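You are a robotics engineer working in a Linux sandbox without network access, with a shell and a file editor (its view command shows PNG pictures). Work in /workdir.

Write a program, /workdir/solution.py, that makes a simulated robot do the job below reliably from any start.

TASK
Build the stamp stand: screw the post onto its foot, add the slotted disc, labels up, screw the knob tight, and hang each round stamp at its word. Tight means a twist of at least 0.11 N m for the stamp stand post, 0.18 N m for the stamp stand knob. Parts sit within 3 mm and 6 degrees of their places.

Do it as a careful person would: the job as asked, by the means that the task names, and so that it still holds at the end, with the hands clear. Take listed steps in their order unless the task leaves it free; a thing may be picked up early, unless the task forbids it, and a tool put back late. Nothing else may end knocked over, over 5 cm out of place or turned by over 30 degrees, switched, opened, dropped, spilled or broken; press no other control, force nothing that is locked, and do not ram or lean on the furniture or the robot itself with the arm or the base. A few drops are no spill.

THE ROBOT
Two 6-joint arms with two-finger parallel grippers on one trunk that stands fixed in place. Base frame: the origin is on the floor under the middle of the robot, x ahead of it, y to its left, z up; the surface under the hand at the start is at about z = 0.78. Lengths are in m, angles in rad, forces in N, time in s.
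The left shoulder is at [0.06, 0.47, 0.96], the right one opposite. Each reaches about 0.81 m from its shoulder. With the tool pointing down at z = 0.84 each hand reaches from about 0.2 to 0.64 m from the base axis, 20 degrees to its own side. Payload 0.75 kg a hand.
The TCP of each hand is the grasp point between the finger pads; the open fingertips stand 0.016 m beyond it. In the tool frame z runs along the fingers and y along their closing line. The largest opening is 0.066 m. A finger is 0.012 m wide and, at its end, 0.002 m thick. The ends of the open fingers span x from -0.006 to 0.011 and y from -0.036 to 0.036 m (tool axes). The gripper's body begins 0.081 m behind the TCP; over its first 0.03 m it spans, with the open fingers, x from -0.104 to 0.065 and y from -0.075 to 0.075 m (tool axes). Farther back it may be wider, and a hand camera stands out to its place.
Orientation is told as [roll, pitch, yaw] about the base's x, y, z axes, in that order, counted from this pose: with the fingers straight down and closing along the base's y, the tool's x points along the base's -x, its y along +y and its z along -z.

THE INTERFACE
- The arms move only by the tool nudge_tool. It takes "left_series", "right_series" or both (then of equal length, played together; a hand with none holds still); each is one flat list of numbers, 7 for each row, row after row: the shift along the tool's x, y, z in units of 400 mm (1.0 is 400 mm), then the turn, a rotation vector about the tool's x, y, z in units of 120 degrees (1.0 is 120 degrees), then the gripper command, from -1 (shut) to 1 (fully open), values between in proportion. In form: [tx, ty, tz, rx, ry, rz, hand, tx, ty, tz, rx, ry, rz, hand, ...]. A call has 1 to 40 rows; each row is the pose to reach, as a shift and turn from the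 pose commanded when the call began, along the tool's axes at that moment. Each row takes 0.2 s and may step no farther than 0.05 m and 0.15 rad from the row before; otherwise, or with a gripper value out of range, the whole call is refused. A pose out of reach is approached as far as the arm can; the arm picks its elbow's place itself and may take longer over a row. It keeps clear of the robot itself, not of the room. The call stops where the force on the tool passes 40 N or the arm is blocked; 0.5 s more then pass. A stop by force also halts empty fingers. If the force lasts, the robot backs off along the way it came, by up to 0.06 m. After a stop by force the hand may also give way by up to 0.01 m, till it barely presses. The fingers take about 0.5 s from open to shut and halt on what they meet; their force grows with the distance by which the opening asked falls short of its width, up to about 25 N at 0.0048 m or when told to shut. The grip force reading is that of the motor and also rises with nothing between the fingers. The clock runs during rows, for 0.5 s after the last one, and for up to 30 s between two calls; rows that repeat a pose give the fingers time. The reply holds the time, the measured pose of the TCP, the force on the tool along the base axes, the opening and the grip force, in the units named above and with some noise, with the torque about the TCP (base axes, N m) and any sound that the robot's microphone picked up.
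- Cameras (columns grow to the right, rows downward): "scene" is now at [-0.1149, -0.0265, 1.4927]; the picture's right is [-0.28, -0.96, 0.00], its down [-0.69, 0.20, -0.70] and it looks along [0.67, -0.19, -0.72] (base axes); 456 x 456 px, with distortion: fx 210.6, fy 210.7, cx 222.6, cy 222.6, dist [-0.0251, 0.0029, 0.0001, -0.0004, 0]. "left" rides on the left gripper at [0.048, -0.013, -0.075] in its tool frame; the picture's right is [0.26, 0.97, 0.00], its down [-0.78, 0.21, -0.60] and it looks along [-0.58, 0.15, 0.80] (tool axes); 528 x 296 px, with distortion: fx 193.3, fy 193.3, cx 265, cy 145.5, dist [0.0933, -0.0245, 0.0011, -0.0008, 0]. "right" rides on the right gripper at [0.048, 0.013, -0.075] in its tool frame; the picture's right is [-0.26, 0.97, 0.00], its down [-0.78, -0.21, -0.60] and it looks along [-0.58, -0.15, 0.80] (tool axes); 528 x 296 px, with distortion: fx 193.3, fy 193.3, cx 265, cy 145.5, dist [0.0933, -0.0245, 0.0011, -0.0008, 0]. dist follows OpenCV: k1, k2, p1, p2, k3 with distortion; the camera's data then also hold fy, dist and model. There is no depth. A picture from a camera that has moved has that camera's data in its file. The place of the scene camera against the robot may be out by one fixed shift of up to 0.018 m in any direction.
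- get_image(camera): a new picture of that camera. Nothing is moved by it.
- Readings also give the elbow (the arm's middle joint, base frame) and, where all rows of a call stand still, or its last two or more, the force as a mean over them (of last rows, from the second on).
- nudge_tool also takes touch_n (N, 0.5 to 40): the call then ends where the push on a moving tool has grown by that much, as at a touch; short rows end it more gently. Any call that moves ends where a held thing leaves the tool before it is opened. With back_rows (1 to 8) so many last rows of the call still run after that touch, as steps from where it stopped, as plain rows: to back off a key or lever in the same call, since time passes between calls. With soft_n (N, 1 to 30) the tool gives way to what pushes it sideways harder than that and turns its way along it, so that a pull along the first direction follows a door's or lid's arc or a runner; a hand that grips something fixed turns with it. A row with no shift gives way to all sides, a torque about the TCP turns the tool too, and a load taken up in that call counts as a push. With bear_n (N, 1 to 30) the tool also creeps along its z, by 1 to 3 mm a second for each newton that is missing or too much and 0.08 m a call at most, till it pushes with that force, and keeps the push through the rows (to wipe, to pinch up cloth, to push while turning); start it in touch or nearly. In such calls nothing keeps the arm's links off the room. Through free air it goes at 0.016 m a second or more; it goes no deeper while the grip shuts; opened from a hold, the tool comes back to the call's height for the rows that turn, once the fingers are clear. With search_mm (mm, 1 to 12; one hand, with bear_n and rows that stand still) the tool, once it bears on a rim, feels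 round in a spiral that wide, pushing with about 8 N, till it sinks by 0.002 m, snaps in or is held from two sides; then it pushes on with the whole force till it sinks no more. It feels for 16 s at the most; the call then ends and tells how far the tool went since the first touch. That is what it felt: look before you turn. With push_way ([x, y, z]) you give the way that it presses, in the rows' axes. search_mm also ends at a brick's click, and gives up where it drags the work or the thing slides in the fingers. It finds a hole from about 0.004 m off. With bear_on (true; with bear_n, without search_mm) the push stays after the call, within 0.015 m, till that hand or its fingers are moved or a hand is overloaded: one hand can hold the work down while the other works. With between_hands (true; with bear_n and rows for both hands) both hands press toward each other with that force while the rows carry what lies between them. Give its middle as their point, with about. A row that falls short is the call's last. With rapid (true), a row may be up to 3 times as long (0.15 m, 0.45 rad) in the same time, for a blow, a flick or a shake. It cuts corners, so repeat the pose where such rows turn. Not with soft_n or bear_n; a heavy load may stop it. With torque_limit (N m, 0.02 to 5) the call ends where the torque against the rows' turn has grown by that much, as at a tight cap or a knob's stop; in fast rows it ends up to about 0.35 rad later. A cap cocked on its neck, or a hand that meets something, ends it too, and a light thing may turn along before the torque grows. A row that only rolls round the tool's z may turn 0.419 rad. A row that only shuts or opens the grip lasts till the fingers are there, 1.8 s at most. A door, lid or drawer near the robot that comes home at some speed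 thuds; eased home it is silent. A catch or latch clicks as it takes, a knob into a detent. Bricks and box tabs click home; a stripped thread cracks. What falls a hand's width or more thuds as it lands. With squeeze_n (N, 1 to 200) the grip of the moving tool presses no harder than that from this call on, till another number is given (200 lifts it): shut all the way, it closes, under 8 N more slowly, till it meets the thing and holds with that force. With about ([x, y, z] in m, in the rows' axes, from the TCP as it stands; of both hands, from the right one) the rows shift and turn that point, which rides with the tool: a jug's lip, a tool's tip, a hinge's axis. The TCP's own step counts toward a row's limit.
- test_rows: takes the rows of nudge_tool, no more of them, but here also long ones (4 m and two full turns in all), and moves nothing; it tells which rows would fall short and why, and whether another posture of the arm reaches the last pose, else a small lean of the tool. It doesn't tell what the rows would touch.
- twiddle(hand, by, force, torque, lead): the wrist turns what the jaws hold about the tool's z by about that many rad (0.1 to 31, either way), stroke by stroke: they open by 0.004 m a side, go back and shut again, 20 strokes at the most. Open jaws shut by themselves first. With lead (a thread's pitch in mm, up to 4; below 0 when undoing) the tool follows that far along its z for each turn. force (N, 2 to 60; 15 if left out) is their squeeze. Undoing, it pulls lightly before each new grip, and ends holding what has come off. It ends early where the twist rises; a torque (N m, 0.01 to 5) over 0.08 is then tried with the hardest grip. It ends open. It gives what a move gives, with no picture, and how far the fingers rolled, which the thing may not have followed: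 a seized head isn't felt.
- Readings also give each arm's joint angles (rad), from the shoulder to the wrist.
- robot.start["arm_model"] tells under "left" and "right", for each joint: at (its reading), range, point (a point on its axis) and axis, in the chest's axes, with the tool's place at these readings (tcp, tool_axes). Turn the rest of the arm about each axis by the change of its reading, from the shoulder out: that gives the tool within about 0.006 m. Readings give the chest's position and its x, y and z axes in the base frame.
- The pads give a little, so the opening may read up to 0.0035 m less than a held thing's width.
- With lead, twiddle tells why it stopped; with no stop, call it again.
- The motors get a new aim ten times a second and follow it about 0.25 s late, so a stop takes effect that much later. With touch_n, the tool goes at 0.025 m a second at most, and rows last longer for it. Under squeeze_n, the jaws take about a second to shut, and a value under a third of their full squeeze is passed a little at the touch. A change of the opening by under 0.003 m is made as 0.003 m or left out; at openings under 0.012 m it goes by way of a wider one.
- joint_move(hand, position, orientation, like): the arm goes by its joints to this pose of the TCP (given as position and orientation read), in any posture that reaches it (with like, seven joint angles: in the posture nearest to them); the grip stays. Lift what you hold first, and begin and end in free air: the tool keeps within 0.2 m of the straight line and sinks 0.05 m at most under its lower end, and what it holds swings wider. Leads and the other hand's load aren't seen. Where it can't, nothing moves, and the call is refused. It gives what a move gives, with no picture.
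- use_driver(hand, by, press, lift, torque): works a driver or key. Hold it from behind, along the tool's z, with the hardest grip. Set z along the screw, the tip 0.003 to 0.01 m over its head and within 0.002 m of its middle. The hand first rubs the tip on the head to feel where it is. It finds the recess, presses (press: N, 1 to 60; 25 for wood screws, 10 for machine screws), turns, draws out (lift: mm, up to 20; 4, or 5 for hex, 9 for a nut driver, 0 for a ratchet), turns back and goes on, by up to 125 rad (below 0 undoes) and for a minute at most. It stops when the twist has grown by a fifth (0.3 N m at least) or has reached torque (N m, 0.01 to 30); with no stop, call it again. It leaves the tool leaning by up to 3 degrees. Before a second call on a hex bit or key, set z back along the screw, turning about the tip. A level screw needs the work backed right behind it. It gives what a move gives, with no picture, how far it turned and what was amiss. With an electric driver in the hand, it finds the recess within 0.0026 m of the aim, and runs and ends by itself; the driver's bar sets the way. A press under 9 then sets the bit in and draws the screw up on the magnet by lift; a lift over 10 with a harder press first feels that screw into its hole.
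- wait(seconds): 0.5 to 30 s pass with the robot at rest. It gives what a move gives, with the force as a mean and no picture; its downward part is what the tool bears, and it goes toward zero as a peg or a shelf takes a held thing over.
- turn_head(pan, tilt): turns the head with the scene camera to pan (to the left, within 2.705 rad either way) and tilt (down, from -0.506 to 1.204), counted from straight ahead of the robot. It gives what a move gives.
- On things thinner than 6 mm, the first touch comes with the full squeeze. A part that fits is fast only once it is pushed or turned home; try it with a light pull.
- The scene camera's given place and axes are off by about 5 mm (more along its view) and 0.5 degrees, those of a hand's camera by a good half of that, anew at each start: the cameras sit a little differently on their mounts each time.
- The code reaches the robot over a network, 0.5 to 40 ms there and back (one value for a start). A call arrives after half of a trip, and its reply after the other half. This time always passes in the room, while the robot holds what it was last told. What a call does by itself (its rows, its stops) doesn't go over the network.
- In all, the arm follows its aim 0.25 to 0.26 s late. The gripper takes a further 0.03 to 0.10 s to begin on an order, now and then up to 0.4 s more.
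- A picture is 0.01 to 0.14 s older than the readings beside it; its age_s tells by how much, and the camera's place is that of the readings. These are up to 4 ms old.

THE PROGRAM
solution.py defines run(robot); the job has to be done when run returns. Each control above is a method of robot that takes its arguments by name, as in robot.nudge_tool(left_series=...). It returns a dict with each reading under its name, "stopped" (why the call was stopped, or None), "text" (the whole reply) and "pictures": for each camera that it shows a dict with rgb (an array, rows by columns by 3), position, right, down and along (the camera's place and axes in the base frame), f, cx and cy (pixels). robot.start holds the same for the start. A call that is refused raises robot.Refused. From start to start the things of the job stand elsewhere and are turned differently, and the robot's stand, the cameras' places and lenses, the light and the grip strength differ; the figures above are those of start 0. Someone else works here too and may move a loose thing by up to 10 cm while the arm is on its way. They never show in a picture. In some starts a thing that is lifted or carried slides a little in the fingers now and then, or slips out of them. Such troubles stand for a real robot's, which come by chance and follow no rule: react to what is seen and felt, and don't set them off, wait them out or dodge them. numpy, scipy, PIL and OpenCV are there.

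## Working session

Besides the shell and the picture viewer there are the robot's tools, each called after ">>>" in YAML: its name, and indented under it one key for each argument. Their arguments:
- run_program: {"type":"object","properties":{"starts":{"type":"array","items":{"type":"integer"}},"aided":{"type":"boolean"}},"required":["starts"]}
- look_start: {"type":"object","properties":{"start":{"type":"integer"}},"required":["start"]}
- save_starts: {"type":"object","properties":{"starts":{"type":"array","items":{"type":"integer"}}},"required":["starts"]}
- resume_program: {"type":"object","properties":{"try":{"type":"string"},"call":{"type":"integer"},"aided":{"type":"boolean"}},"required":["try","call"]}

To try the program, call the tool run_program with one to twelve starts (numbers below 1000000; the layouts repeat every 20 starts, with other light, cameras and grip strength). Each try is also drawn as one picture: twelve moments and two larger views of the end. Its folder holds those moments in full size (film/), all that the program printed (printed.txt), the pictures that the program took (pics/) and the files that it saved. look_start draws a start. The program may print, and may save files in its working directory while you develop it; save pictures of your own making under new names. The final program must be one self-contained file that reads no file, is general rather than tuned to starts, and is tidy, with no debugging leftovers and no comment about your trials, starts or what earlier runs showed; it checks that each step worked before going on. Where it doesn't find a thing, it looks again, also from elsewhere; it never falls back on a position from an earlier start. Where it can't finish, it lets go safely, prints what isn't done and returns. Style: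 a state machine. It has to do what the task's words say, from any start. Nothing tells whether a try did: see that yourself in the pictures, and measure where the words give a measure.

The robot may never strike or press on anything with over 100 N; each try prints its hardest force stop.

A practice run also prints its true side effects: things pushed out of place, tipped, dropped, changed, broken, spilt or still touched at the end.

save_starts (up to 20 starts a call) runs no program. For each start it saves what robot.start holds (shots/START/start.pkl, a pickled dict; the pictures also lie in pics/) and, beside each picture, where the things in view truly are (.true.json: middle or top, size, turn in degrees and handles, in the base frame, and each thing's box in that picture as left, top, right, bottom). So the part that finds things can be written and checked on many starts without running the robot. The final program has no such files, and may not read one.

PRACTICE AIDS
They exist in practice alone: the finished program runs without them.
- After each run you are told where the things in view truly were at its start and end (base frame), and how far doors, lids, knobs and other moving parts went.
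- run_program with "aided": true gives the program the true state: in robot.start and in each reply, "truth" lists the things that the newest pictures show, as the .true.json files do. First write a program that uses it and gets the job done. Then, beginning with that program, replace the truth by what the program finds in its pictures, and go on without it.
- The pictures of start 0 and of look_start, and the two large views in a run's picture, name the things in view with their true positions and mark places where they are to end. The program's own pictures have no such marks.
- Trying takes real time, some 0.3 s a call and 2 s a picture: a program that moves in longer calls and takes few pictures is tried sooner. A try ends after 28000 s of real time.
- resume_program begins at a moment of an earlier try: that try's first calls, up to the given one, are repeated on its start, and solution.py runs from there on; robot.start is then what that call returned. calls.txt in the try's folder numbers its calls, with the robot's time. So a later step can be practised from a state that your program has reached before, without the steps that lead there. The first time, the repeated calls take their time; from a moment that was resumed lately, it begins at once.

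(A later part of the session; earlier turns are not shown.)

```bash
cd /workdir; cat src/a_base.py src/c_find.py
```

```text
"""Builds the stamp stand: post on the foot, slotted disc, knob, and ten stamps at their words.

The parts are found by colour and located by fitting their outlines to the hand cameras'
pictures. The same fits calibrate both arms. A state machine (class Job) does the steps.
"""
import collections
import copy
import enum
import itertools

import cv2
import numpy as np
from scipy.optimize import linear_sum_assignment

from devlog import log, truth, checkpoint  # BUILD

DESK_Z = 0.78
UP = np.array([0.0, 0.0, 1.0])


# ---------------------------------------------------------------- rigid motions

def rot(vector):
    """Rotation matrix of a rotation vector."""
    return cv2.Rodrigues(np.asarray(vector, float))[0]


def rot_y(angle):
    return rot([0, angle, 0])


def rot_z(angle):
    return rot([0, 0, angle])


def rotvec(R):
    """Rotation vector of a rotation matrix."""
    v = np.array([R[2, 1] - R[1, 2], R[0, 2] - R[2, 0], R[1, 0] - R[0, 1]]) / 2
    return v if np.trace(R) > 2.9999 else cv2.Rodrigues(np.ascontiguousarray(R))[0].ravel()


def frame(R=None, p=(0, 0, 0)):
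    M = np.eye(4)
    if R is not None:
        M[:3, :3] = R
    M[:3, 3] = p
    return M


def inverse(M):
    return frame(M[:3, :3].T, -M[:3, :3].T @ M[:3, 3])


def apply(M, points):
    return points @ M[:3, :3].T + M[:3, 3]


def nudge(x):
    """Frame of a shift x[:3] and a turn x[3:]."""
    return frame(rot(x[3:]), x[:3])


def between(A, B):
    """Shift and turn from frame A to frame B, along A's axes."""
    D = inverse(A) @ B
    return np.r_[D[:3, 3], rotvec(D[:3, :3])]


def shifted(M, by):
    return frame(M[:3, :3], M[:3, 3] + by)


def at_height(M, z):
    return frame(M[:3, :3], [M[0, 3], M[1, 3], z])


def unit(v):
    return v / (np.linalg.norm(v, axis=-1, keepdims=True) + 1e-12)


def wrap(angle):
    return (angle + np.pi) % (2 * np.pi) - np.pi


def turn_onto(a, b):
    """The least rotation that takes the direction a to the direction b."""
    axis = np.cross(a, b)
    return rot(unit(axis) * np.arctan2(np.linalg.norm(axis), a @ b))


def tilt_of(M):
    return np.arccos(np.clip(M[2, 2], -1, 1))


def yaw_of(M):
    return np.arctan2(M[1, 0], M[0, 0])


def apart(A, B):
    """Level distance between two frames."""
    return np.linalg.norm(A[:2, 3] - B[:2, 3])


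def standing(xy, z=DESK_Z, yaw=0.0):
    return frame(rot_z(yaw), [xy[0], xy[1], z])


def tool_pose(p, yaw, lean=0.0):
    """Fingers down, the hand's camera looking toward yaw, the fingertips leaning that way."""
    return frame(rot_z(yaw) @ rot_y(np.pi - lean), p)


def blend(A, B, share):
    return A @ nudge(between(A, B) * share)


# ---------------------------------------------------------------- arm geometry

class Linkage:
    """Waist, shoulder, elbow, forearm roll, wrist pitch and wrist roll of one arm."""
    UPPER_ARM = np.array([0.05955, 0.0, 0.3])
    FOREARM = 0.3
    HAND = 0.2
    AXES = (2, 1, 1, 2, 1, 2)
    LOW = np.array([-3.0, -1.7, 0.16, -2.9, 0.15, -2.95])
    HIGH = np.array([3.0, 1.17, 3.0, 2.9, 2.14, 2.95])

    def __init__(self, shoulder):
        self.base = frame(None, shoulder)

    def chain(self, q):
        """The tool's frame, and each joint's axis and a point on it."""
        links = (0 * UP, self.UPPER_ARM, self.FOREARM * UP, 0 * UP, 0 * UP, self.HAND * UP)
        R, p, axes, points = self.base[:3, :3], self.base[:3, 3], [], []
        for angle, axis, link in zip(q, self.AXES, links):
            axes.append(R[:, axis])
            points.append(p)
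            R = R @ (rot_y(angle) if axis == 1 else rot_z(angle))
            p = p + R @ link
        return frame(R, p), np.array(axes), np.array(points)

    def pose(self, q):
        return self.chain(q)[0]

    def angles(self, M):
        """Joint angles for a tool frame, the elbow up; the arm is stretched if that is too far."""
        M = inverse(self.base) @ M
        w = M[:3, 3] - self.HAND * M[:3, 2]
        upper, bend = np.linalg.norm(self.UPPER_ARM), np.arctan2(*self.UPPER_ARM[::2])
        cos = (w @ w - upper ** 2 - self.FOREARM ** 2) / (2 * upper * self.FOREARM)
        elbow = np.arccos(np.clip(cos, -1, 1))
        shoulder = np.arctan2(np.hypot(w[0], w[1]), w[2]) - np.arctan2(
            self.FOREARM * np.sin(elbow), upper + self.FOREARM * np.cos(elbow))
        waist = np.arctan2(w[1], w[0])
        W = (rot_z(waist) @ rot_y(shoulder + elbow)).T @ M[:3, :3]
        return np.array([waist, shoulder - bend, elbow + bend, np.arctan2(W[1, 2], W[0, 2]),
                         np.arccos(np.clip(W[2, 2], -1, 1)), np.arctan2(W[2, 1], -W[2, 0])])

    def within_limits(self, q):
        return bool(np.all(q > self.LOW) and np.all(q < self.HIGH))

    def overreach(self, M, reach):
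        """The level shift toward the shoulder that brings the wrist within this reach."""
        wrist = M[:3, 3] - self.HAND * M[:3, 2] - self.base[:3, 3]
        level = np.linalg.norm(wrist[:2])
        excess = level - np.sqrt(max(reach ** 2 - wrist[2] ** 2, 0))
        return -max(excess, 0) * np.r_[wrist[:2] / level, 0]

    def gravity(self, q):
        """The torque of the arm's own weight on each joint."""
        tool, axes, points = self.chain(q)
        masses = ((0.8, (points[1] + points[2]) / 2, 2), (0.8, (points[2] + points[4]) / 2, 4),
                  (0.75, apply(tool, np.array([-0.01, 0, -0.11])), 6))
        return sum((np.cross(middle - points, -9.81 * mass * UP) * axes).sum(1) * (np.arange(6) < borne_by)
                   for mass, middle, borne_by in masses)

    def heading(self, p):
        return np.arctan2(p[1] - self.base[1, 3], p[0] - self.base[0, 3])


def read_pose(reply, side):
    roll, pitch, yaw = reply[side + "_orientation"]
    R = rot_z(yaw) @ rot_y(pitch) @ rot([roll, 0, 0]) @ rot_y(np.pi)
    return frame(R, reply[side + "_position"])
from b_vision import *  # BUILD
# ---------------------------------------------------------------- calibration

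ROUGH = [0.015, 0.015, 0.012, 0.05, 0.05, 0.1]       # spreads of a standing part, arm not calibrated
UPRIGHT = [0.006, 0.006, 0.0004, 0.003, 0.003, 0.1]  # the same, arm calibrated
LYING = [0.001, 0.005, 0.005, 0.1, 0.01, 0.01]       # of a lying part, whose x axis points down


class Calibration:
    """Joint offsets, arm bases and camera mounts that make all sights of standing parts agree."""
    ARM_SPREAD = np.array([0.025] * 6 + [0.006] * 3 + [0.005, 0.005, 0.001] + [0.004] * 3 + [0.005] * 3)
    PART_SPREAD = np.array([1, 1, 1e-5, 1e-5, 1e-5, 1])

    def __init__(self, arms):
        self.arms = arms
        self.places = {}
        self.records = []

    def add(self, key, sight):
        """key names a part that has not moved between its sights; None stands for the fingers."""
        if key is not None and key not in self.places:
            self.places[key] = standing(sight.place[:2, 3], yaw=yaw_of(sight.place))
        slack = 0.0005 if key is None else 0.0002 + 0.0015 * np.linalg.norm(sight.pose[:3, 3])
        soften = np.linalg.inv(np.eye(6) + sight.weight * np.array([slack] * 3 + [0.002] * 3) ** 2)
        weight = soften @ sight.weight
        values, vectors = np.linalg.eigh((weight + weight.T) / 2)
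        scale = np.sqrt(np.maximum(values, 0) + 1.0)
        self.records.append((key, sight.view.arm, sight.view.angles, sight.pose,
                             scale[:, None] * vectors.T, vectors.T @ soften @ sight.pull / scale))

    def forget_parts(self):
        self.places = {}
        self.records = [record for record in self.records if record[0] is None]

    def solve(self, tolerances=(1000, 200, 40, 12, 12, 12)):
        size = len(self.ARM_SPREAD)
        first = {arm: size * k for k, arm in enumerate(self.arms)}
        first.update({key: size * len(self.arms) + 6 * k for k, key in enumerate(self.places)})
        prior = 1 / np.r_[np.tile(self.ARM_SPREAD, len(self.arms)), np.tile(self.PART_SPREAD, len(self.places))] ** 2
        for tolerance in tolerances:
            H = np.diag(prior)
            g = prior * np.r_[np.concatenate([arm.errors for arm in self.arms]), np.zeros(6 * len(self.places))]
            for key, arm, angles, pose, scale, rest in self.records:
                misfit, J = self.linearise(key, arm, angles, pose)
                columns = first[arm] + np.arange(size)
                if key is not None:
                    J, columns = np.hstack([J, np.eye(6)]), np.r_[columns, first[key] + np.arange(6)]
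                error, J = scale @ misfit + rest, scale @ J
                w = 1 / (1 + error @ error / tolerance)
                H[np.ix_(columns, columns)] += w * J.T @ J
                g[columns] += w * J.T @ error
            step = -np.linalg.solve(H, g)
            for arm in self.arms:
                arm.set_errors(arm.errors + step[first[arm]:][:size])
            for key in self.places:
                self.places[key] = self.places[key] @ nudge(step[first[key]:][:6] * [1, 1, 0, 0, 0, 1])

    def linearise(self, key, arm, angles, pose):
        """How far the predicted frame lies from the fitted one, and its slope by the arm's errors."""
        tool, axes, points = arm.linkage.chain(angles + arm.offsets)
        camera = tool @ arm.mount
        place = tool if key is None else self.places[key]
        motions = [np.hstack([np.cross(axes, place[:3, 3] - points), axes])]
        for M in (arm.linkage.base, camera):
            own = M[:3, :3].T
            motions += [np.hstack([own, 0 * own]), np.hstack([np.cross(own, place[:3, 3] - M[:3, 3]), own])]
        motions = np.vstack(motions)
        if key is None:
            motions[:12] = 0
        J = -np.hstack([motions[:, :3] @ place[:3, :3], motions[:, 3:] @ place[:3, :3]]).T
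        return between(pose, inverse(camera) @ place), J


# ---------------------------------------------------------------- finding parts

class Plan:
    """A level grid over the desk, onto which pictures are laid out."""
    CELL = 0.002

    def __init__(self, low=(0.14, -0.82), high=(0.66, 0.42)):
        self.low = np.array(low)
        x, y = (np.arange(a, b, self.CELL) for a, b in zip(low, high))
        self.xy = np.stack(np.meshgrid(x, y, indexing="ij"), -1)
        self.height, self.laid = None, {}

    def cell(self, xy):
        return tuple(np.clip(np.round((xy - self.low) / self.CELL).astype(int), 0, np.array(self.xy.shape[:2]) - 1))

    def lay(self, view, paint, z):
        """The paint's likeness at this height, and where the view shows that place from above."""
        if z != self.height:
            self.height, self.laid = z, {}
        if view not in self.laid:
            eye = view.camera[:3, 3]
            uv = view.project(np.dstack([self.xy, np.full(self.xy.shape[:2], z)])).astype(np.float32)
            steep = np.linalg.norm(self.xy - eye[:2], axis=2) < 1.15 * (eye[2] - z)
            self.laid[view] = uv, view.sample(view.clear, uv) * steep
        uv, shown = self.laid[view]
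        return view.sample(view.likeness(paint), uv) * shown, shown

    def mean_over(self, image, reach, shape):
        """The image's mean over a shape laid round each cell; shape(x, y) tells which offsets are in it."""
        cells = int(np.ceil(reach / self.CELL))
        kernel = shape(*np.mgrid[-cells:cells + 1, -cells:cells + 1] * self.CELL).astype(np.float32)
        return cv2.filter2D(image, -1, kernel / kernel.sum(), borderType=cv2.BORDER_CONSTANT)

    def ring(self, image, inner, outer):
        return self.mean_over(image, outer, lambda x, y: (np.hypot(x, y) >= inner) & (np.hypot(x, y) <= outer))

    def bars(self, image, azimuth, radius, length):
        """How much each place looks like the middle of a lying cylinder."""
        def outside(x, y):
            along, across = x * np.cos(azimuth) + y * np.sin(azimuth), y * np.cos(azimuth) - x * np.sin(azimuth)
            return np.maximum(abs(along) - length / 2, abs(across) - radius)
        reach = np.hypot(length / 2 + 0.008, radius + 0.008)
        return (self.mean_over(image, reach, lambda x, y: outside(x, y) < -0.001)
                - self.mean_over(image, reach, lambda x, y: abs(outside(x, y) - 0.0055) < 0.0025))

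    def patches(self, view, paint, z, radius):
        """How much each place looks like a round patch of the paint, and whether it shows."""
        like, shown = self.lay(view, paint, z)
        bands = ((0.25 * radius, 0.92 * radius), (1.1 * radius + 0.002, 1.2 * radius + 0.005))
        cover = [self.ring(shown, *band) for band in bands]
        inside, around = (self.ring(like, *band) / np.maximum(share, 0.3) for band, share in zip(bands, cover))
        shows = (cover[0] > (0.6 if radius > 0.03 else 0.9)) & (cover[1] > 0.4)
        return np.maximum(inside - around, 0) * shows, shows

    def near(self, xy, radius):
        return np.linalg.norm(self.xy - xy, axis=2) < radius


# The round face by which each part is found: its paint, height and radius.
FACES = {"disc": ("plate", 0.004, 0.084), "foot": ("black", 0.01, 0.056),
         **{word: (word, 0.069, 0.011) for word in WORDS},
         "post": ("steel", 0.084, 0.01), "knob": ("black", 0.018, 0.015)}
CONVINCING, CERTAIN = 0.42, 0.65  # the merit from which a part counts as found, and as past doubt


def likeliest(*options):
    return max(options, key=lambda option: option[0])


def sight_of(view, name, place, spread, reach=0.005):
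    """Fits a part that is expected within reach (m) of this place."""
    shape = HEADS[name] if hangs(name, place) and view.held != name else SHAPES[name]
    guess = inverse(view.camera) @ place
    pixels = view.focal[0] * reach / max(np.linalg.norm(guess[:3, 3] + guess[:3, 2] * shape.height), 0.05)
    return Sight(view, shape, guess, spread, np.clip(pixels, 2, 14))


def best_sight(view, name, places, spread, reach, best=None):
    """The best fit of a part from these guesses, the likeliest first; a disc is also tried turned."""
    def score(sight):
        return sight.outline - 0.8 * tilt_of(inverse(places[0]) @ sight.place)
    turns = np.array([0, 1, -1, 2, -2, 3, -3, 4, -4, 5]) * np.pi / 50 if name == "disc" else [0]
    for place, turn in itertools.product(places, turns):
        if best and best.outline > 0.92:
            break
        sight = sight_of(view, name, place @ frame(rot_z(turn)), spread, reach)
        if not best or score(sight) > score(best) + 0.06 and sight.count > 0.7 * best.count:
            best = sight
    return best


def confirm(name, views, place, spread, reach=0.005):
    """How well the views agree that the part is about at this place (0 to 1), and just where it is."""
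    sights = [sight_of(view, name, place, spread, reach) for view in views]
    sights = [sight for sight in sights if sight.count and sight.shown > 0.75]
    if not sights:
        return 0.0, place
    best = max(sights, key=lambda sight: sight.merit)
    return sum(sight.merit for sight in sights) / (len(sights) + 0.3), best.place


def find(name, views, plan, taken=(), slack=0.004, base=DESK_Z):
    """The best place for a standing part: its merit (0 to 1), its place and its sights.

    taken lists circles (middle, radius) where it is not; slack is how far the views may disagree."""
    paint, height, radius = FACES[name]
    maps = [plan.patches(view, paint, base + height, radius) for view in views]
    size = 2 * int(slack / plan.CELL) + 1
    votes = sum(cv2.blur(cv2.dilate(score, np.ones((size, size))), (size, size)) * shows for score, shows in maps)
    votes = votes / (sum(shows * 1.0 for _, shows in maps) + 0.5)
    for middle, extent in taken:
        votes[plan.near(middle, extent)] = 0
    best = (0.0, None, [])
    for _ in range(4):
        peak = np.unravel_index(votes.argmax(), votes.shape)
        if votes[peak] < max(0.1, 0.45 * best[0]):
            break
        around = plan.near(plan.xy[peak], 1.5 * slack + 0.002)
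        merits, sights = [], []
        for view, (score, shows) in zip(views, maps):
            if shows[peak]:
                cell = np.unravel_index((score * around).argmax(), score.shape)
                sight = None
                if score[cell] > 0.05:
                    sight = best_sight(view, name, [standing(plan.xy[cell], base)],
                                       ROUGH if slack > 0.01 else UPRIGHT, 0.004 + radius / 12)
                merits.append(sight.merit * min(1.0, 0.5 + score[cell]) if sight else 0.0)
                if sight and sight.convincing:
                    sights.append(sight)
        merit = sum(merits) / (len(merits) + 0.3)
        if sights and merit > best[0]:
            middle = np.median([sight.place[:2, 3] for sight in sights], axis=0)
            lead = max(sights, key=lambda sight: sight.support * sight.count).place
            best = (merit, standing(middle, base, yaw_of(lead)), sights)
        votes[plan.near(plan.xy[peak], radius + slack + 0.01)] = 0
    return best


def find_all(names, views, slack):
    """The place and the sights of each of these parts that shows."""
    plan, found, taken = Plan(), {}, []
    for name in names:
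        merit, place, sights = find(name, views, plan, taken, slack)
        log("find", name, round(merit, 2), len(sights))  # BUILD
        if merit > CONVINCING:
            if name == "disc":
                align_slots(sights, place)
            found[name] = place, sights
            taken.append((place[:2, 3], SHAPES[name].radius + 0.008))
    return found


def find_lying(name, views, plan, taken):
    """The best place for a stamp, post or knob that lies on its side: its merit and its place."""
    solids = SHAPES[name].solids
    radius, bottom, top = solids[-1] if name in WORDS else solids[0]
    slope = np.arctan2(solids[0][0] - radius, top - solids[0][2])
    laid = [plan.lay(view, FACES[name][0], DESK_Z + radius) for view in views]
    like = sum(like for like, _ in laid) / (sum(shown for _, shown in laid) + 0.3)
    free = ~np.any([plan.near(middle, extent) for middle, extent in taken], axis=0)
    best = (0.0, None)
    for azimuth in np.arange(48) * np.pi / 24:
        votes = plan.bars(like, azimuth, radius, top - bottom) * free
        for _ in range(3):
            peak = np.unravel_index(votes.argmax(), votes.shape)
            share = min(1.0, 0.5 + votes[peak])
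            if share < max(0.7, best[0]):
                break
            middle = frame(rot_z(azimuth) @ rot_y(np.pi / 2 + slope), [*plan.xy[peak], DESK_Z + radius])
            showing = sorted((view for view, (_, shown) in zip(views, laid) if shown[peak] > 0.99),
                             key=lambda view: np.linalg.norm(view.camera[:3, 3] - middle[:3, 3]))
            for along in (top + bottom) / 2 + (top - bottom) * np.array([0, -0.1, 0.1]):
                merit, place = confirm(name, showing[:3], middle @ frame(None, -along * UP), LYING, 0.004)
                best = likeliest(best, (merit * share, place))
            votes[plan.near(plan.xy[peak], top - bottom)] = 0
    return best


def find_loose(name, views, plan, taken):
    """The best place for a part that stands or lies on the desk: its merit and its place."""
    best = find(name, views, plan, taken)[:2]
    return best if best[0] > CERTAIN or name == "disc" else likeliest(best, find_lying(name, views, plan, taken))


def label_colours(sights):
    """How much each of the disc's ten labels looks like each word's paint."""
    likeness, weight = np.zeros((10, len(WORDS))), np.full((10, 1), 1e-6)
    near, far, wide = Disc.LABEL
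    x, y = np.meshgrid(np.linspace(near + 0.002, far - 0.002, 12), np.linspace(0.0015 - wide, wide - 0.0015, 5))
    patch = np.stack([x.ravel(), y.ravel(), np.full(x.size, Disc.PLATE)], 1)
    for sight in sights:
        view = sight.view
        uv = view.pixels(apply(sight.pose, np.array([patch @ rot_z(k * np.pi / 5).T for k in range(10)])))
        shown = view.sample(view.clear, uv) / np.linalg.norm(sight.pose[:3, 3]) ** 2
        likeness += np.stack([(view.sample(view.likeness(word), uv) * shown).sum(1) for word in WORDS], 1)
        weight += shown.sum(1)[:, None]
    return likeness / weight


def align_slots(sights, place):
    """Numbers the slots of each sight of the disc as they are numbered at this place."""
    for sight in sights:
        turn = rot_z(np.round(between(sight.place, place)[5] / (np.pi / 5)) * np.pi / 5)
        change = np.kron(np.eye(2), turn)
        sight.pose = sight.pose @ frame(turn)
        sight.weight, sight.pull = change.T @ sight.weight @ change, change.T @ sight.pull
```

```bash
cd /workdir; cat src/b_vision.py; cat src/devlog.py; cat dev/full.py dev/inject.py dev/harness.py dev/ed1.py
```

```text
from a_base import *  # BUILD
# ---------------------------------------------------------------- pictures

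WOOD = np.array([0.92, 0.69, 0.45])
# Ranges of hue (degrees), saturation and brightness of each material, in light that shows the desk as WOOD.
PAINTS = {
    "void": [((-14, 11), (0.28, 2), (0.3, 9))],
    "rush": [((13, 28), (0.3, 2), (1.12, 9)), ((14, 33), (0.58, 2), (1.02, 9)), ((16, 30), (0.72, 2), (0.5, 9))],
    "due": [((43, 62), (0.4, 2), (0.3, 9)), ((38, 68), (0.62, 2), (0.6, 9))],
    "posted": [((95, 160), (0.15, 2), (0.2, 9))],
    "sent": [((165, 197), (0.25, 2), (0.2, 9))],
    "copy": [((210, 238), (0.3, 2), (0.2, 9))],
    "audit": [((248, 292), (0.22, 2), (0.2, 9))],
    "draft": [((305, 348), (0.14, 0.6), (0.7, 9)), ((300, 352), (0.14, 0.4), (1.05, 9))],
    "final": [(None, (-1, 0.2), (1.02, 9))],
    "credit": [(None, (-1, 0.27), (-1, 0.98))],
    "black": [(None, (-1, 0.27), (-1, 0.85))],
    "steel": [(None, (-1, 0.27), (0.3, 9))],
    "plate": [(None, (-1, 0.18), (0.65, 9))],
    "finger": [(None, (-1, 2), (-1, 0.42))],
}
WORDS = tuple(PAINTS)[:10]


def window(x, limits, soft):
    return np.clip(np.minimum(x - limits[0], limits[1] - x) / soft + 0.5, 0, 1)


def within(hsv, hues, saturations, values):
    """How well each pixel keeps within these ranges, from 0 to 1."""
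    like = window(hsv[1], saturations, 0.12) * window(hsv[2], values, 0.2)
    if hues:
        middle, half = (hues[0] + hues[1]) / 2, (hues[1] - hues[0]) / 2
        like *= window((hsv[0] - middle + 180) % 360 - 180, (-half, half), half / 2)
    return like.astype(np.float32)


class View:
    """One picture of a hand's camera, with the arm's state when it was taken."""

    def __init__(self, picture, arm):
        self.arm, self.angles, self.opening, self.held = arm, arm.angles.copy(), arm.opening, arm.held
        self.rgb = picture["rgb"]  # BUILD
        self.shape = picture["rgb"].shape[:2]
        self.focal = np.array([picture["f"], picture.get("fy", picture["f"])])
        self.centre = np.array([picture["cx"], picture["cy"]])
        self.lens = np.array(picture.get("dist", np.zeros(5)), float)
        self.paint, self.paint_map = None, None
        self.mask_fingers()
        self.balance(picture["rgb"].astype(np.float32))

    @property
    def camera(self):
        return self.arm.pose_at(self.angles) @ self.arm.mount

    def pixels(self, points):
        """Where points given in the camera's frame show in the picture."""
        depth = np.maximum(points[..., 2], 1e-3)
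        x, y = points[..., 0] / depth, points[..., 1] / depth
        k1, k2, p1, p2, k3 = self.lens
        r2 = np.minimum(x * x + y * y, 3.5)
        gain = 1 + r2 * (k1 + r2 * (k2 + r2 * k3))
        bent = (x * gain + 2 * p1 * x * y + p2 * (r2 + 2 * x * x),
                y * gain + 2 * p2 * x * y + p1 * (r2 + 2 * y * y))
        return np.clip(np.stack(bent, -1), -9, 9) * self.focal + self.centre

    def project(self, points):
        return self.pixels(apply(inverse(self.camera), points))

    @staticmethod
    def sample(image, uv, method=cv2.INTER_LINEAR):
        grid = uv.reshape(-1, uv.shape[-2], 2).astype(np.float32)
        values = cv2.remap(image, grid, None, method, borderMode=cv2.BORDER_CONSTANT)
        return values.reshape(uv.shape[:-1] + image.shape[2:])

    def inside(self):
        return np.pad(np.ones(np.array(self.shape) - 4, np.float32), 2)

    def mask_fingers(self):
        """self.clear is 1 where the picture shows the room and not the hand."""
        self.clear = self.inside()
        self.clear[int(0.8 * self.shape[0]):] = 0
        for corners in Fingers(self.opening).blocks():
            self.hide(apply(inverse(self.arm.mount), corners))

    def hide(self, points):
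        """Masks the convex body with these points, given in the camera's frame."""
        hull = cv2.convexHull(np.round(self.pixels(points)).astype(np.int32))
        cv2.fillConvexPoly(self.clear, hull, 0)
        cv2.polylines(self.clear, [hull], True, 0, 5)

    def without(self, parts, above=0.0):
        """A copy in which those cylinders of these parts (name: place) are masked that reach above this height."""
        view, to_camera = copy.copy(self), inverse(self.camera)
        view.clear = self.clear.copy()
        for name, place in parts.items():
            for points in hoops(name, 0.008):
                seen = apply(to_camera @ place, points)
                seen = seen[np.hypot(seen[:, 0], seen[:, 1]) < 2.2 * seen[:, 2]]
                if len(seen) and apply(place, points)[:, 2].max() > above:
                    view.hide(seen)
        return view

    def balance(self, rgb):
        """Takes the colour of the light from the desk's wood, or from the last picture of it."""
        hue, saturation, value = cv2.split(cv2.cvtColor(rgb, cv2.COLOR_RGB2HSV))
        wooden = (abs(hue - 31) < 9) & (saturation > 0.35) & (value > 60) & (self.clear > 0)
        if wooden.sum() > 4000 or self.arm.light is None and wooden.any():
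            self.arm.light = np.median(rgb[wooden], axis=0) / WOOD
        light = self.arm.light if self.arm.light is not None else np.full(3, 200.0)
        self.colours = cv2.GaussianBlur(rgb / light.astype(np.float32), (0, 0), 0.6)

    def likeness(self, paint):
        """How much each pixel looks like the material, from 0 to 1."""
        if paint != self.paint:
            hsv = cv2.split(cv2.cvtColor(self.colours, cv2.COLOR_RGB2HSV))
            self.paint, self.paint_map = paint, np.max([within(hsv, *ranges) for ranges in PAINTS[paint]], axis=0)
        return self.paint_map


# ---------------------------------------------------------------- shapes

class Edges:
    """Points on a shape's edges, each with the edge's way, the way into the part and its paint."""

    def __init__(self):
        self.rows, self.paints = [], []

    def add(self, points, along, inward, paint=None, keep=slice(None)):
        rows = np.hstack(np.broadcast_arrays(points, along, inward))[keep]
        self.rows.append(rows)
        self.paints += [paint or ""] * len(rows)

    def line(self, a, b, count, inward, paint=None):
        a, b = np.asarray(a, float), np.asarray(b, float)
        shares = (np.arange(count)[:, None] + 0.5) / count
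        self.add(a + (b - a) * shares, unit(b - a), np.asarray(inward, float), paint)

    def arrays(self):
        rows = np.vstack(self.rows)
        return rows[:, :3], rows[:, 3:6], rows[:, 6:], np.array(self.paints)


def spokes(angles):
    """Radial and tangential directions at these angles."""
    cos, sin = np.cos(angles), np.sin(angles)
    return np.stack([cos, sin, 0 * cos], -1), np.stack([-sin, cos, 0 * cos], -1)


def seen_past(points, eye, radius, bottom, top):
    """True where the line of sight misses an upright cylinder about the origin."""
    ray = eye - points
    rise = np.where(abs(ray[:, 2]) < 1e-9, 1e-9, ray[:, 2])
    a, b = (bottom - points[:, 2]) / rise, (top - points[:, 2]) / rise
    first, last = np.clip(np.minimum(a, b), 0, 1), np.clip(np.maximum(a, b), 0, 1)
    nearest = -(points[:, :2] * ray[:, :2]).sum(1) / ((ray[:, :2] ** 2).sum(1) + 1e-12)
    passing = points[:, :2] + np.clip(nearest, first, last)[:, None] * ray[:, :2]
    return (last <= first) | (np.linalg.norm(passing, axis=1) > radius)


class Turned:
    """A stack of cylinders: radius, bottom, top, edge rounding (mm), paint, outlines that show."""

    def __init__(self, *pieces):
        self.pieces = [(*(np.array(piece[:4]) / 1000), *piece[4:]) for piece in pieces]
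        self.radius = max(piece[0] for piece in self.pieces)
        self.height = max(piece[2] for piece in self.pieces)
        self.solids = [piece[:3] for piece in self.pieces]

    def edges(self, eye):
        found = Edges()
        distance, bearing = np.hypot(eye[0], eye[1]), np.arctan2(eye[1], eye[0])
        for piece in self.pieces:
            radius, bottom, top, rounding, paint, outlines = piece
            own = Edges()
            count = int(np.clip(radius * 2600, 12, 90))
            out, along = spokes(np.arange(count) * 2 * np.pi / count)
            facing = out @ eye > radius
            for name, z, end in (("top", top, 1), ("bottom", bottom, -1)):
                core = out * (radius - rounding) + UP * (z - end * rounding)
                normal = unit(np.cross(along, eye - core))
                normal *= np.sign((normal * (out + end * UP)).sum(1))[:, None]
                shows = facing != (end * (eye[2] - z) > 0)
                own.add(core + rounding * normal, along, -normal, paint, shows & (name in outlines))
            if "side" in outlines and distance > 1.5 * radius:
                for out in spokes(bearing + np.arccos(radius / distance) * np.array([-1, 1]))[0]:
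                    own.line(out * radius + UP * (bottom + rounding), out * radius + UP * (top - rounding),
                             int(np.clip((top - bottom) * 300, 2, 16)), -out, paint)
            points, along, inward, _ = own.arrays()
            shows = np.ones(len(points), bool)
            for other in self.pieces:
                if other is not piece:
                    shows &= seen_past(points, eye, other[0] + 0.0004, other[1] + 0.0004, other[2] - 0.0004)
            found.add(points, along, inward, paint, shows)
        return found.arrays()


class Disc:
    """The slotted disc; its x axis runs along a label and that label's slot."""
    radius, height = 0.084, 0.02
    PLATE, LIP, HUB = 0.0042, 0.0056, 0.013
    LABEL = (0.02415, 0.0561, 0.00595)
    SLOT = (0.06205, 0.077, 0.00555)
    solids = [(radius, 0.0, LIP), (HUB, 0.0, height)]

    def edges(self, eye):
        found = Edges()
        (near, far, wide), (end, mouth, half) = self.LABEL, self.SLOT
        level = UP * self.PLATE
        for k in range(10):
            x, y = spokes(k * np.pi / 5)
            for side in (-1, 1):
                found.line(level + (near + 0.002) * x + side * wide * y,
                           level + (far - 0.002) * x + side * wide * y, 4, side * y, "plate")
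                slant = (side * eye @ y - half) / eye[2]
                if slant > -0.15:
                    edge = level * (slant > 0) + side * half * y
                    found.line(edge + (end + 0.002) * x, edge + mouth * x, 5, side * y, "plate")
            found.line(level + far * x - 0.004 * y, level + far * x + 0.004 * y, 2, x, "plate")
            found.line(level + near * x - 0.004 * y, level + near * x + 0.004 * y, 2, -x)
            if eye @ x < end:
                found.line(level + end * x - 0.0035 * y, level + end * x + 0.0035 * y, 2, -x, "plate")
            out, along = spokes((k + 0.5) * np.pi / 5 + np.array([-0.15, -0.07, 0.07, 0.15]))
            found.add(out * self.radius + UP * self.LIP, along, -out, "plate", out @ eye < 0.07)
        points, along, inward, paints = found.arrays()
        shows = seen_past(points, eye, 0.016, 0, 0.04)
        return points[shows], along[shows], inward[shows], paints[shows]


class Fingers:
    """The two fingers, in the tool's frame."""
    TIP = 0.016

    def __init__(self, opening):
        self.half = opening / 2

    def corner(self, side, near, outer, back):
        x = 0.0083 + 0.2 * back if near else -0.0015 - 0.357 * back
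        y = 0.002 + 0.438 * back if outer else 0.099 * back
        return np.array([x, side * (self.half + y), self.TIP - back])

    def blocks(self):
        return [np.array([self.corner(side, near, outer, back) for near in (0, 1) for outer in (0, 1)
                          for back in (0, 0.02, 0.04, 0.055, 0.068)]) for side in (-1, 1)]

    def edges(self, eye):
        found = Edges()
        for side in (-1, 1):
            found.line(self.corner(side, 1, 1, 0.003), self.corner(side, 1, 1, 0.036), 12, [-1, 0, 0], "finger")
            if side * eye[1] < self.half - 0.005:
                found.line(self.corner(side, 0, 0, 0.003), self.corner(side, 0, 0, 0.036), 12, [0, side, 0], "finger")
                a, b = self.corner(side, 0, 0, 0), self.corner(side, 1, 0, 0)
                found.line(0.85 * a + 0.15 * b, 0.15 * a + 0.85 * b, 6, [0, side, 0], "finger")
        return found.arrays()


def stamp_head(word):
    return 10.6, 51, 69.4, 0.7, word, "top side bottom"


STAMP_BODY = (13.5, 1.4, 16.4, 0.6, None, "top side bottom"), (4.2, 16.4, 51, 0, None, "side")
SHAPES = {word: Turned(*STAMP_BODY, stamp_head(word)) for word in WORDS}
HEADS = {word: Turned(stamp_head(word)) for word in WORDS}  # what shows of a stamp that hangs
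SHAPES["foot"] = Turned((55.6, 0, 13.8, 2.8, "black", "top side bottom"), (14.8, 13.8, 22.5, 0.3, None, "top"),
                        (3.6, 22.5, 34.3, 0.7, None, "top side"))
SHAPES["post"] = Turned((9.9, 0, 84, 0.3, None, "top side bottom"), (3.9, 84, 116, 2.3, "steel", "top side"))
SHAPES["knob"] = Turned((15, 0, 18, 1, "black", "top side bottom"))
SHAPES["disc"] = Disc()


def lies(place):
    return tilt_of(place) > 0.8


def hangs(name, place):
    return name in WORDS and not lies(place) and place[2, 3] > DESK_Z + 0.04


def footprint(name, place):
    """The middle and the radius of the circle that a part covers on the desk."""
    half = place[:2, 2] * SHAPES[name].height / 2
    return place[:2, 3] + half, SHAPES[name].radius + np.linalg.norm(half)


def hoops(name, spacing=1.0):
    """Points on rings round each cylinder of a part."""
    out = spokes(np.arange(16) * np.pi / 8)[0]
    return [np.vstack([radius * out + z * UP for z in np.linspace(bottom, top, int((top - bottom) / spacing) + 2)])
            for radius, bottom, top in SHAPES[name].solids]


def top_of(name, place):
    return apply(place, np.vstack(hoops(name)))[:, 2].max()


# ---------------------------------------------------------------- fitting a shape to a picture

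class Sight:
    """A shape fitted to one picture: its frame in the camera's, and how well that is known.

    outline is the share of its edges that the picture bears out; support also asks for their paint."""

    def __init__(self, view, shape, guess, spread, reach=6):
        """guess is the shape's frame in the camera's, spread its uncertainty along its own axes,
        and reach how many pixels it may be off."""
        self.view, self.shape, self.pose = view, shape, guess
        self.count, self.outline, self.support = 0, 0.0, 0.0
        self.weight, self.pull = np.zeros((6, 6)), np.zeros(6)
        self.mask = view.inside() if isinstance(shape, Fingers) else view.clear
        prior = np.diag(1 / np.asarray(spread, float) ** 2)
        if not self.trace():
            return
        residual = self.normals @ self.best_shift(reach)
        self.measure(self.uv + residual[:, None] * self.normals, np.ones(len(residual)), 3.0)
        self.improve(guess, prior)
        for span in (3.0, 2.0, 1.5):
            if not self.trace():
                return
            targets, clearness, painted = self.match(span)
            strength = clearness * (1 + painted) / 2
            for tolerance in (span / 2, span / 3, span / 4):
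                self.measure(targets, strength, tolerance)
                self.improve(guess, prior)
        self.measure(targets, strength, 0.4)
        hits = abs(self.misses) < 0.8
        self.hits = strength * hits  # BUILD
        self.count, self.outline, self.support = len(hits), np.mean(clearness * hits), np.mean(strength * hits)

    @property
    def place(self):
        return self.view.camera @ self.pose

    @property
    def merit(self):
        return (self.outline + self.support) / 2

    @property
    def convincing(self):
        return self.merit > 0.475

    def trace(self):
        """Projects the edges that show; the normals point into the part."""
        points, along, inward, paints = self.shape.edges(inverse(self.pose)[:3, 3])
        if len(points) < 8:
            return False
        uv, ahead, within = (self.view.pixels(apply(self.pose, points + step * 1e-4)) for step in (0, along, inward))
        normals = unit((ahead - uv)[:, ::-1] * [1, -1])
        normals *= np.where(((within - uv) * normals).sum(1) < 0, -1, 1)[:, None]
        shows = (self.view.sample(self.mask, uv) > 0.99) & (apply(self.pose, points)[:, 2] > 0.02)
        self.points, self.uv, self.normals, self.paints = points[shows], uv[shows], normals[shows], paints[shows]
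        self.shown = shows.mean()
        return shows.sum() >= 8

    def paint_share(self, uv):
        """How well the colour just inside each place uv[point, trial] suits its edge."""
        share = np.ones(uv.shape[:2], np.float32)
        for paint in set(self.paints) - {""}:
            rows = self.paints == paint
            inner = uv[rows] + 2.0 * self.normals[rows, None]
            share[rows] = self.view.sample(self.view.likeness(paint), inner)
        return share

    def contrast(self, uv, gap, method=cv2.INTER_LINEAR):
        across = gap * self.normals[:, None]
        a, b = (self.view.sample(self.view.colours, uv + side * across, method) for side in (-1, 1))
        return a - b

    def best_shift(self, reach):
        steps = np.arange(-int(reach), int(reach) + 1.0)
        shifts = np.stack(np.meshgrid(steps, steps), -1).reshape(-1, 2)
        uv = self.uv[:, None] + shifts
        strength = np.sqrt(np.minimum(np.linalg.norm(self.contrast(uv, 1.0), axis=2), 0.4))
        score = (strength * (0.3 + self.paint_share(uv))).mean(0)
        return shifts[np.argmax(score * (1 - 0.1 * (shifts ** 2).sum(1) / reach ** 2))]

    def match(self, span):
        """The nearest edge across each point, how clear it is, and how well its paint suits."""
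        steps = np.arange(-span - 0.5, span + 0.51, 0.5)
        uv = self.uv[:, None] + steps[:, None] * self.normals[:, None]
        along = (self.normals[:, ::-1] * [1, -1])[:, None]
        change = sum(self.contrast(uv + side * along, 0.5, cv2.INTER_CUBIC) for side in (-0.8, 0, 0.8)) / 3
        change = np.linalg.norm(change, axis=2)
        before, peak, after = change[:, :-2], change[:, 1:-1], change[:, 2:]
        offsets = steps[1:-1] + 0.25 * np.clip((before - after) / np.minimum(before - 2 * peak + after, -1e-9), -2, 2)
        share = self.paint_share(uv[:, 1:-1])
        score = np.sqrt(peak) * (0.3 + share) * np.exp(-(offsets / span) ** 2)
        score *= (peak >= before) & (peak > after) & (peak > 0.015)
        best = (np.arange(len(score)), score.argmax(1))
        clearness = (score[best] > 0) * np.minimum(peak[best] / 0.05, 1)
        return self.uv + offsets[best][:, None] * self.normals, clearness, share[best]

    def measure(self, targets, strength, tolerance):
        """The misfit's curvature and slope; blur may move all edges in or out alike."""
        seen = apply(self.pose, self.points)
        uv = self.view.pixels(seen)
        self.misses = ((uv - targets) * self.normals).sum(1)
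        slope = np.stack([((self.view.pixels(seen + 1e-5 * axis) - uv) * self.normals).sum(1) / 1e-5
                          for axis in self.pose[:3, :3].T], 1)
        J = np.hstack([slope, np.cross(self.points, slope), np.ones((len(uv), 1))])
        w = strength / (tolerance ** 2 + self.misses ** 2)
        H, g = J.T @ (J * w[:, None]), J.T @ (w * self.misses)
        blur = H[:6, 6] / (H[6, 6] + 1 / 0.2 ** 2)
        self.weight, self.pull = H[:6, :6] - np.outer(blur, H[6, :6]), g[:6] - blur * g[6]

    def improve(self, guess, prior):
        step = np.linalg.solve(self.weight + prior, self.pull + prior @ between(guess, self.pose))
        self.pose = self.pose @ nudge(-step)
        self.pull = self.pull - self.weight @ step
"dev only"
import numpy as np
STATE={'f':None,'robot':None}
def log(*a):
    if STATE['f'] is None: return
    out=[]
    for i,x in enumerate(a):
        if hasattr(x,'support'):
            from a_base import between
            out.append('sup %.2f/%.2f n %d'%(x.support,x.outline,x.count)); 
            if i+1<len(a) and np.shape(a[i+1])==(4,4): out.append('d '+str((between(a[i+1],x.place)*1000).round(1))+' at '+str((x.place[:3,3]*1000).round(1))); break
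        elif isinstance(x,float): out.append('%.4g'%x)
        else: out.append(str(x))
    r=STATE['robot']; print('[%d %.0f]'%(r.n,r.t) if r else '',*out,file=STATE['f'],flush=True)
def truth(*names):
    r=STATE['robot']
    if r is None: return ''
    return '; '.join('%s %s y%d t%d'%(n,[round(c*1000) for c in t['centre']],t['yaw'],t['tilt']) for n in dict.fromkeys(names) for k,t in r.truth.items() if k in(n+' stamp','stamp stand '+n,'slotted '+n))
def checkpoint(job):
    if STATE['f'] is None: return
    import harness; log('==',job.state.name); harness.save(job,job.state.name)
import sys; sys.path.insert(0,'/workdir/dev')
from harness import *
import devlog
from g_job import *
def run(robot):
    robot=Rec(robot); devlog.STATE.update(f=open('dev.txt','w'),robot=robot)
    job=Job(robot)
    try: job.run()
    except Exception: print(traceback.format_exc()[-600:])
"dev only: exercises the recovery by wrong beliefs and by dropping parts"
import sys; sys.path.insert(0,'/workdir/dev')
from harness import *
import devlog,g_job
from g_job import *
def wrong(job,names,rng,main):
    here=job.places[main][:2,3]; others=[(m,r) for n,p in job.places.items() if n not in names for m,r in [footprint(n,p)]]
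    for k in range(400):
        a=rng.uniform(0,7); d=rng.uniform(.03,.1)*np.array([np.cos(a),np.sin(a)]); xy=here+d
        rad=max(SHAPES[n].radius for n in names)
        if all(np.linalg.norm(xy-m)>r+rad+.012 for m,r in others) and .24<xy[0]<job.room.back-rad+.01 and (main!='foot' or np.linalg.norm(xy-[.06,-.47])<.53):
            for n in names: job.places[n]=shifted(job.places[n],np.r_[d,0])
            devlog.log('WRONG',main,d*1000); return
def beliefs(plan,seed):
    "plan: list of (state name, part); 'stamp' is whichever is gripped next"
    rng=np.random.default_rng(seed); plan=list(plan); cp=g_job.checkpoint
    def hook(job):
        for s,n in plan:
            if s==job.state.name:
                plan.remove((s,n))
                if n=='stand': wrong(job,['foot',*job.mounted],rng,'foot')
                elif n=='stamp':
                    w=sorted(job.loose_stamps(),key=job.distance)[0]; wrong(job,[w],rng,w)
                elif n: wrong(job,[n],rng,n)
                break
        cp(job)
    g_job.checkpoint=hook
def drops(names,share=.3):
    names=list(names); move=Arm.move
    def new(arm,*poses,**k):
        key='stamp' if arm.held in WORDS else arm.held
        if len(poses)==3 and key and names and key==names[0].strip('-'):
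            if names.pop(0)[0]!='-':
                move(arm,poses[0],blend(poses[0],poses[1],share)); devlog.log('DROP',arm.held); arm.set_opening(gape(arm.held)); arm.set_opening(0.0); poses=poses[1:]
        return move(arm,*poses,**k)
    Arm.move=new
def go(robot):
    robot=Rec(robot); devlog.STATE.update(f=open('dev.txt','w'),robot=robot)
    job=Job(robot)
    try: job.run()
    except Exception: print(traceback.format_exc()[-900:])
"dev only: records replies, saves the job's state at each step, resumes"
import sys,pickle,os,time,traceback; sys.path.insert(0,'/workdir/src')
import numpy as np
np.set_printoptions(precision=2,suppress=True,linewidth=200)
class Rec:
    def __init__(s,robot,n=0):
        s._r=robot; s.start=robot.start; s.Refused=robot.Refused; s.n=n; s.f=open('log.pkl','wb'); pickle.dump((n,'start',{},robot.start),s.f); s.t=0; s.truth={}
    def __getattr__(s,name):
        if name.startswith('_'): raise AttributeError(name)
        def call(**k):
            r=getattr(s._r,name)(**k); s.n+=1; s.t=r.get('time_s',s.t)
            for t in r.get('truth') or []: s.truth[t['name']]=t
            pickle.dump((s.n,name,k,r),s.f); s.f.flush()
            return r
        return call
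    def __reduce__(s): return (int,(0,))
def readlog(run):
    out=[]
    with open(f'/workdir/runs/{run}/log.pkl','rb') as f:
        while True:
            try: out.append(pickle.load(f))
            except EOFError: return out
def save(job,tag):
    pickle.dump(job,open(f'state_{job.robot.n:04d}_{tag}.pkl','wb'))
def load(path,robot=None):
    job=pickle.load(open(path,'rb')); job.robot=robot
    job.bench.__dict__.setdefault("missed",{})
    for a in job.arms: a.robot=robot
    return job
def resume(robot,run,n):
    import devlog,glob
    robot=Rec(robot,n); devlog.STATE.update(f=open('dev.txt','w'),robot=robot)
    job=load(glob.glob(f'/workdir/runs/{run}/state_{n:04d}_*.pkl')[0],robot)
    return robot,job
def tr(robot,*names):
    return '; '.join('%s %s y%s t%s'%(n,t['centre'],t['yaw'],t['tilt']) for n in names for k,t in robot.truth.items() if n in k)
import re
def sub(f,a,b,n=1):
    s=open('/workdir/src/'+f).read(); assert s.count(a)==n,(f,a,s.count(a)); open('/workdir/src/'+f,'w').write(s.replace(a,b))
def cut(f,a,b,new):
    s=open('/workdir/src/'+f).read(); i=s.index(a); j=s.index(b,i) if b else len(s); open('/workdir/src/'+f,'w').write(s[:i]+new+s[j:])
```

```bash
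cd /workdir; for r in 106 110; do echo == $r; grep -n "take post\|shift post\|grip post\|TROUBLE" runs/019_start$r/dev.txt | head -8; done; echo; grep -h "take post\|shift post" runs/01[4-9]*/dev.txt | awk '{print $3,$4,$NF}' | sort | uniq -c | sort -k1 -n -r | head -30; cat dev/m25.py dev/m20.py dev/m21.py dev/m22.py
```

```text
== 106
27:[46 73] take post 2.738 42
28:[46 73] shift post left [0.34 0.02] 0
31:[53 117] grip post [ 0.14  0.02  0.71  1.5  -0.13  0.54] post [444, 130, 838] y-127 t0
32:[56 122] TROUBLE the left arm stopped: stopped in row 5 (left hand): the held thing left the tool; the commanded pose is now the measured one
49:[97 258] take post inf None
50:[97 258] shift post left [0.32 0.07] 18.24
53:[103 280] grip post [ 0.66 -0.05 -0.5   0.58  0.6  -1.51] post [363, 155, 790] y103 t90
58:[122 315] grip post [ 1.93 -0.11 -1.4   0.95  8.72 -3.04] post [327, 69, 838] y-134 t0
== 110
27:[46 74] take post 1.774 32
30:[50 108] grip post [ 0.26  0.78 -0.13 -0.06  0.94 -0.47] post [457, 88, 838] y-72 t0
31:[53 116] TROUBLE the post has left the fingers
48:[94 240] take post inf None
49:[94 240] TROUBLE there is no way to take the post

     54 take post None
     21 take posted 0
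     16 take post 22
     10 take posted 12
     10 take post 42
      8 shift post 0
      7 take post 12
      6 take post 32
      6 shift post 12
      1 take posted 8.538e-07
      1 take post 0
      1 shift posted 0
      1 shift post 38.03
      1 shift post 37.99
      1 shift post 37.98
      1 shift post 37.97
      1 shift post 37.96
      1 shift post 18.24
from harness import *
run,a,b=sys.argv[1],int(sys.argv[2]),int(sys.argv[3]); key=sys.argv[4]
for n,name,k,r in readlog(run):
    if a<=n<=b:
        side='left' if 'left_series' in k or k.get('hand')=='left' or k.get('camera')=='left' else 'right'
        t=[(x['centre'],x['tilt']) for x in r.get('truth') or [] if key in x['name']]
        print(n,name,side,len(k.get(side+'_series',[]))//7,r.get('time_s'),r.get(side+'_position'),r.get(side+'_opening'),r.get(side+'_finger_force'),r.get(side+'_ft_force'),r.get('stopped'),t,[l for l in r['text'].split('\n') if 'sound' in l.lower() or 'thud' in l])
"collects held views with their expected places"
import sys,pickle
runs=sys.argv[1:]
sys.argv=['x','PLACE_POST,PLACE_DISC,PLACE_KNOB,HANG_STAMP,RECOVER']
exec(open('replay2.py').read().split('only=')[0])
import f_bench,copy
old=f_bench.Bench.look_at_held
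for run in runs:
    OUT=[]
    def new(self,arm,strict=False):
        look=arm.look
        def l2():
            v=look(); t={k:v_ for k,v_ in arm.robot.truth.items() if arm.held in k and k.split()[-1] in(arm.held,'stamp')}
            OUT.append((arm.robot.n,arm.held,arm.pose.copy(),arm.hold.copy(),list(t.values()))); return v
        arm.look=l2
        try: return old(self,arm,strict)
        finally: del arm.look
    f_bench.Bench.look_at_held=new
    R=Fake(readlog(run)); devlog.STATE.update(f=open(f'/tmp/re_{run}.txt','w'),robot=R)
    F=sorted(x for x in os.listdir(f'/workdir/runs/{run}') if x.startswith('state_'))
    for f in F:
        if f[11:-4] not in sys.argv[1].split(','): continue
        R.job=job=load(f'/workdir/runs/{run}/{f}',R); R.n=int(f.split('_')[1]); R.end=min([m for m in(int(x.split('_')[1]) for x in F) if m>R.n]+[10**6]); first=[1]
        def cp(j):
            if not first: raise Done()
            first.pop()
        g_job.checkpoint=cp
        try: job.run()
        except Done: pass
    pickle.dump(OUT,open(f'held_{run}.pkl','wb')); print(run,len(OUT),flush=True)
from u21 import *
import glob
def variants(view,name,pose,hold):
    places=[shifted(pose@PADS@frame(rot_y(swing))@inverse(PADS)@hold,-slide*UP) for slide in (0,0.005,0.01) for swing in (0,-0.06,0.06,-0.13,0.13,-0.22,0.22)]
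    first=sight_of(view,name,places[0],HELD,.001)
    out=[('first',first)]
    turns=np.array([0,1,-1,2,-2,3,-3,4,-4,5])*np.pi/50 if name=='disc' else [0]
    for tag,sp in(('loose',SLIPPED),('tight',[.002,.002,.003,.015,.03,.05])):
        for p,t in itertools.product(places,turns):
            if name=='disc' and first.outline>.92: break
            out.append((tag,sight_of(view,name,p@frame(rot_z(t)),sp,.004)))
    return [(tag,s.outline,s.count,s.place) for tag,s in out]
for run in sys.argv[1:]:
    H=pickle.load(open(f'held_{run}.pkl','rb')); job,V=views(run,[h[0] for h in H]); R=[]
    for n,name,pose,hold,t in H:
        v=V[n]; v.held=name
        R.append((run,n,name,pose@hold,v.truth.get(name),variants(v,name,pose,hold)))
    pickle.dump(R,open(f'heldfits_{run}.pkl','wb')); print(run,flush=True)
import pickle,glob,sys; sys.path.insert(0,'/workdir/src')
from f_bench import *
np.set_printoptions(precision=1,suppress=True,linewidth=200)
R=[r for f in sorted(glob.glob('heldfits_*.pkl')) for r in pickle.load(open(f,'rb'))]
def choose(r,tag,pen,gain=.06):
    run,n,name,exp,t,F=r; best=F[0]
    sc=lambda f:f[1]-pen*tilt_of(inverse(exp)@f[3])
    for f in F[1:]:
        if f[0]!=tag: continue
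        if best[1]>.92: break
        if sc(f)>sc(best)+gain and f[2]>.7*best[2]: best=f
    return best
for tag,pen in(('none',0),('loose',0),('loose',.8),('loose',1.5),('tight',0),('tight',.8),('tight',1.5)):
    E={}; bad=[]
    for r in R:
        run,n,name,exp,t,F=r
        if not t or run=='016_start61' and 59<n<110: continue
        b=choose(r,tag,pen); k=name if name in('post','disc','knob') else 'stamp'
        h={'post':.058,'disc':.01,'knob':.009,'stamp':.0347}[k]
        e=(np.degrees(tilt_of(b[3]))-t['tilt'],(apply(b[3],h*UP)[2]-t['centre'][2])*1000)
        E.setdefault(k,[]).append(e)
        if abs(e[0])>3 or abs(e[1])>2.6: bad.append(f'{run[-2:]}/{n} {name} {e[0]:.0f}deg {e[1]:.1f}mm')
    print(tag,pen,{k:np.sqrt(np.mean(np.array(v)**2,0)) for k,v in E.items()},bad)
```

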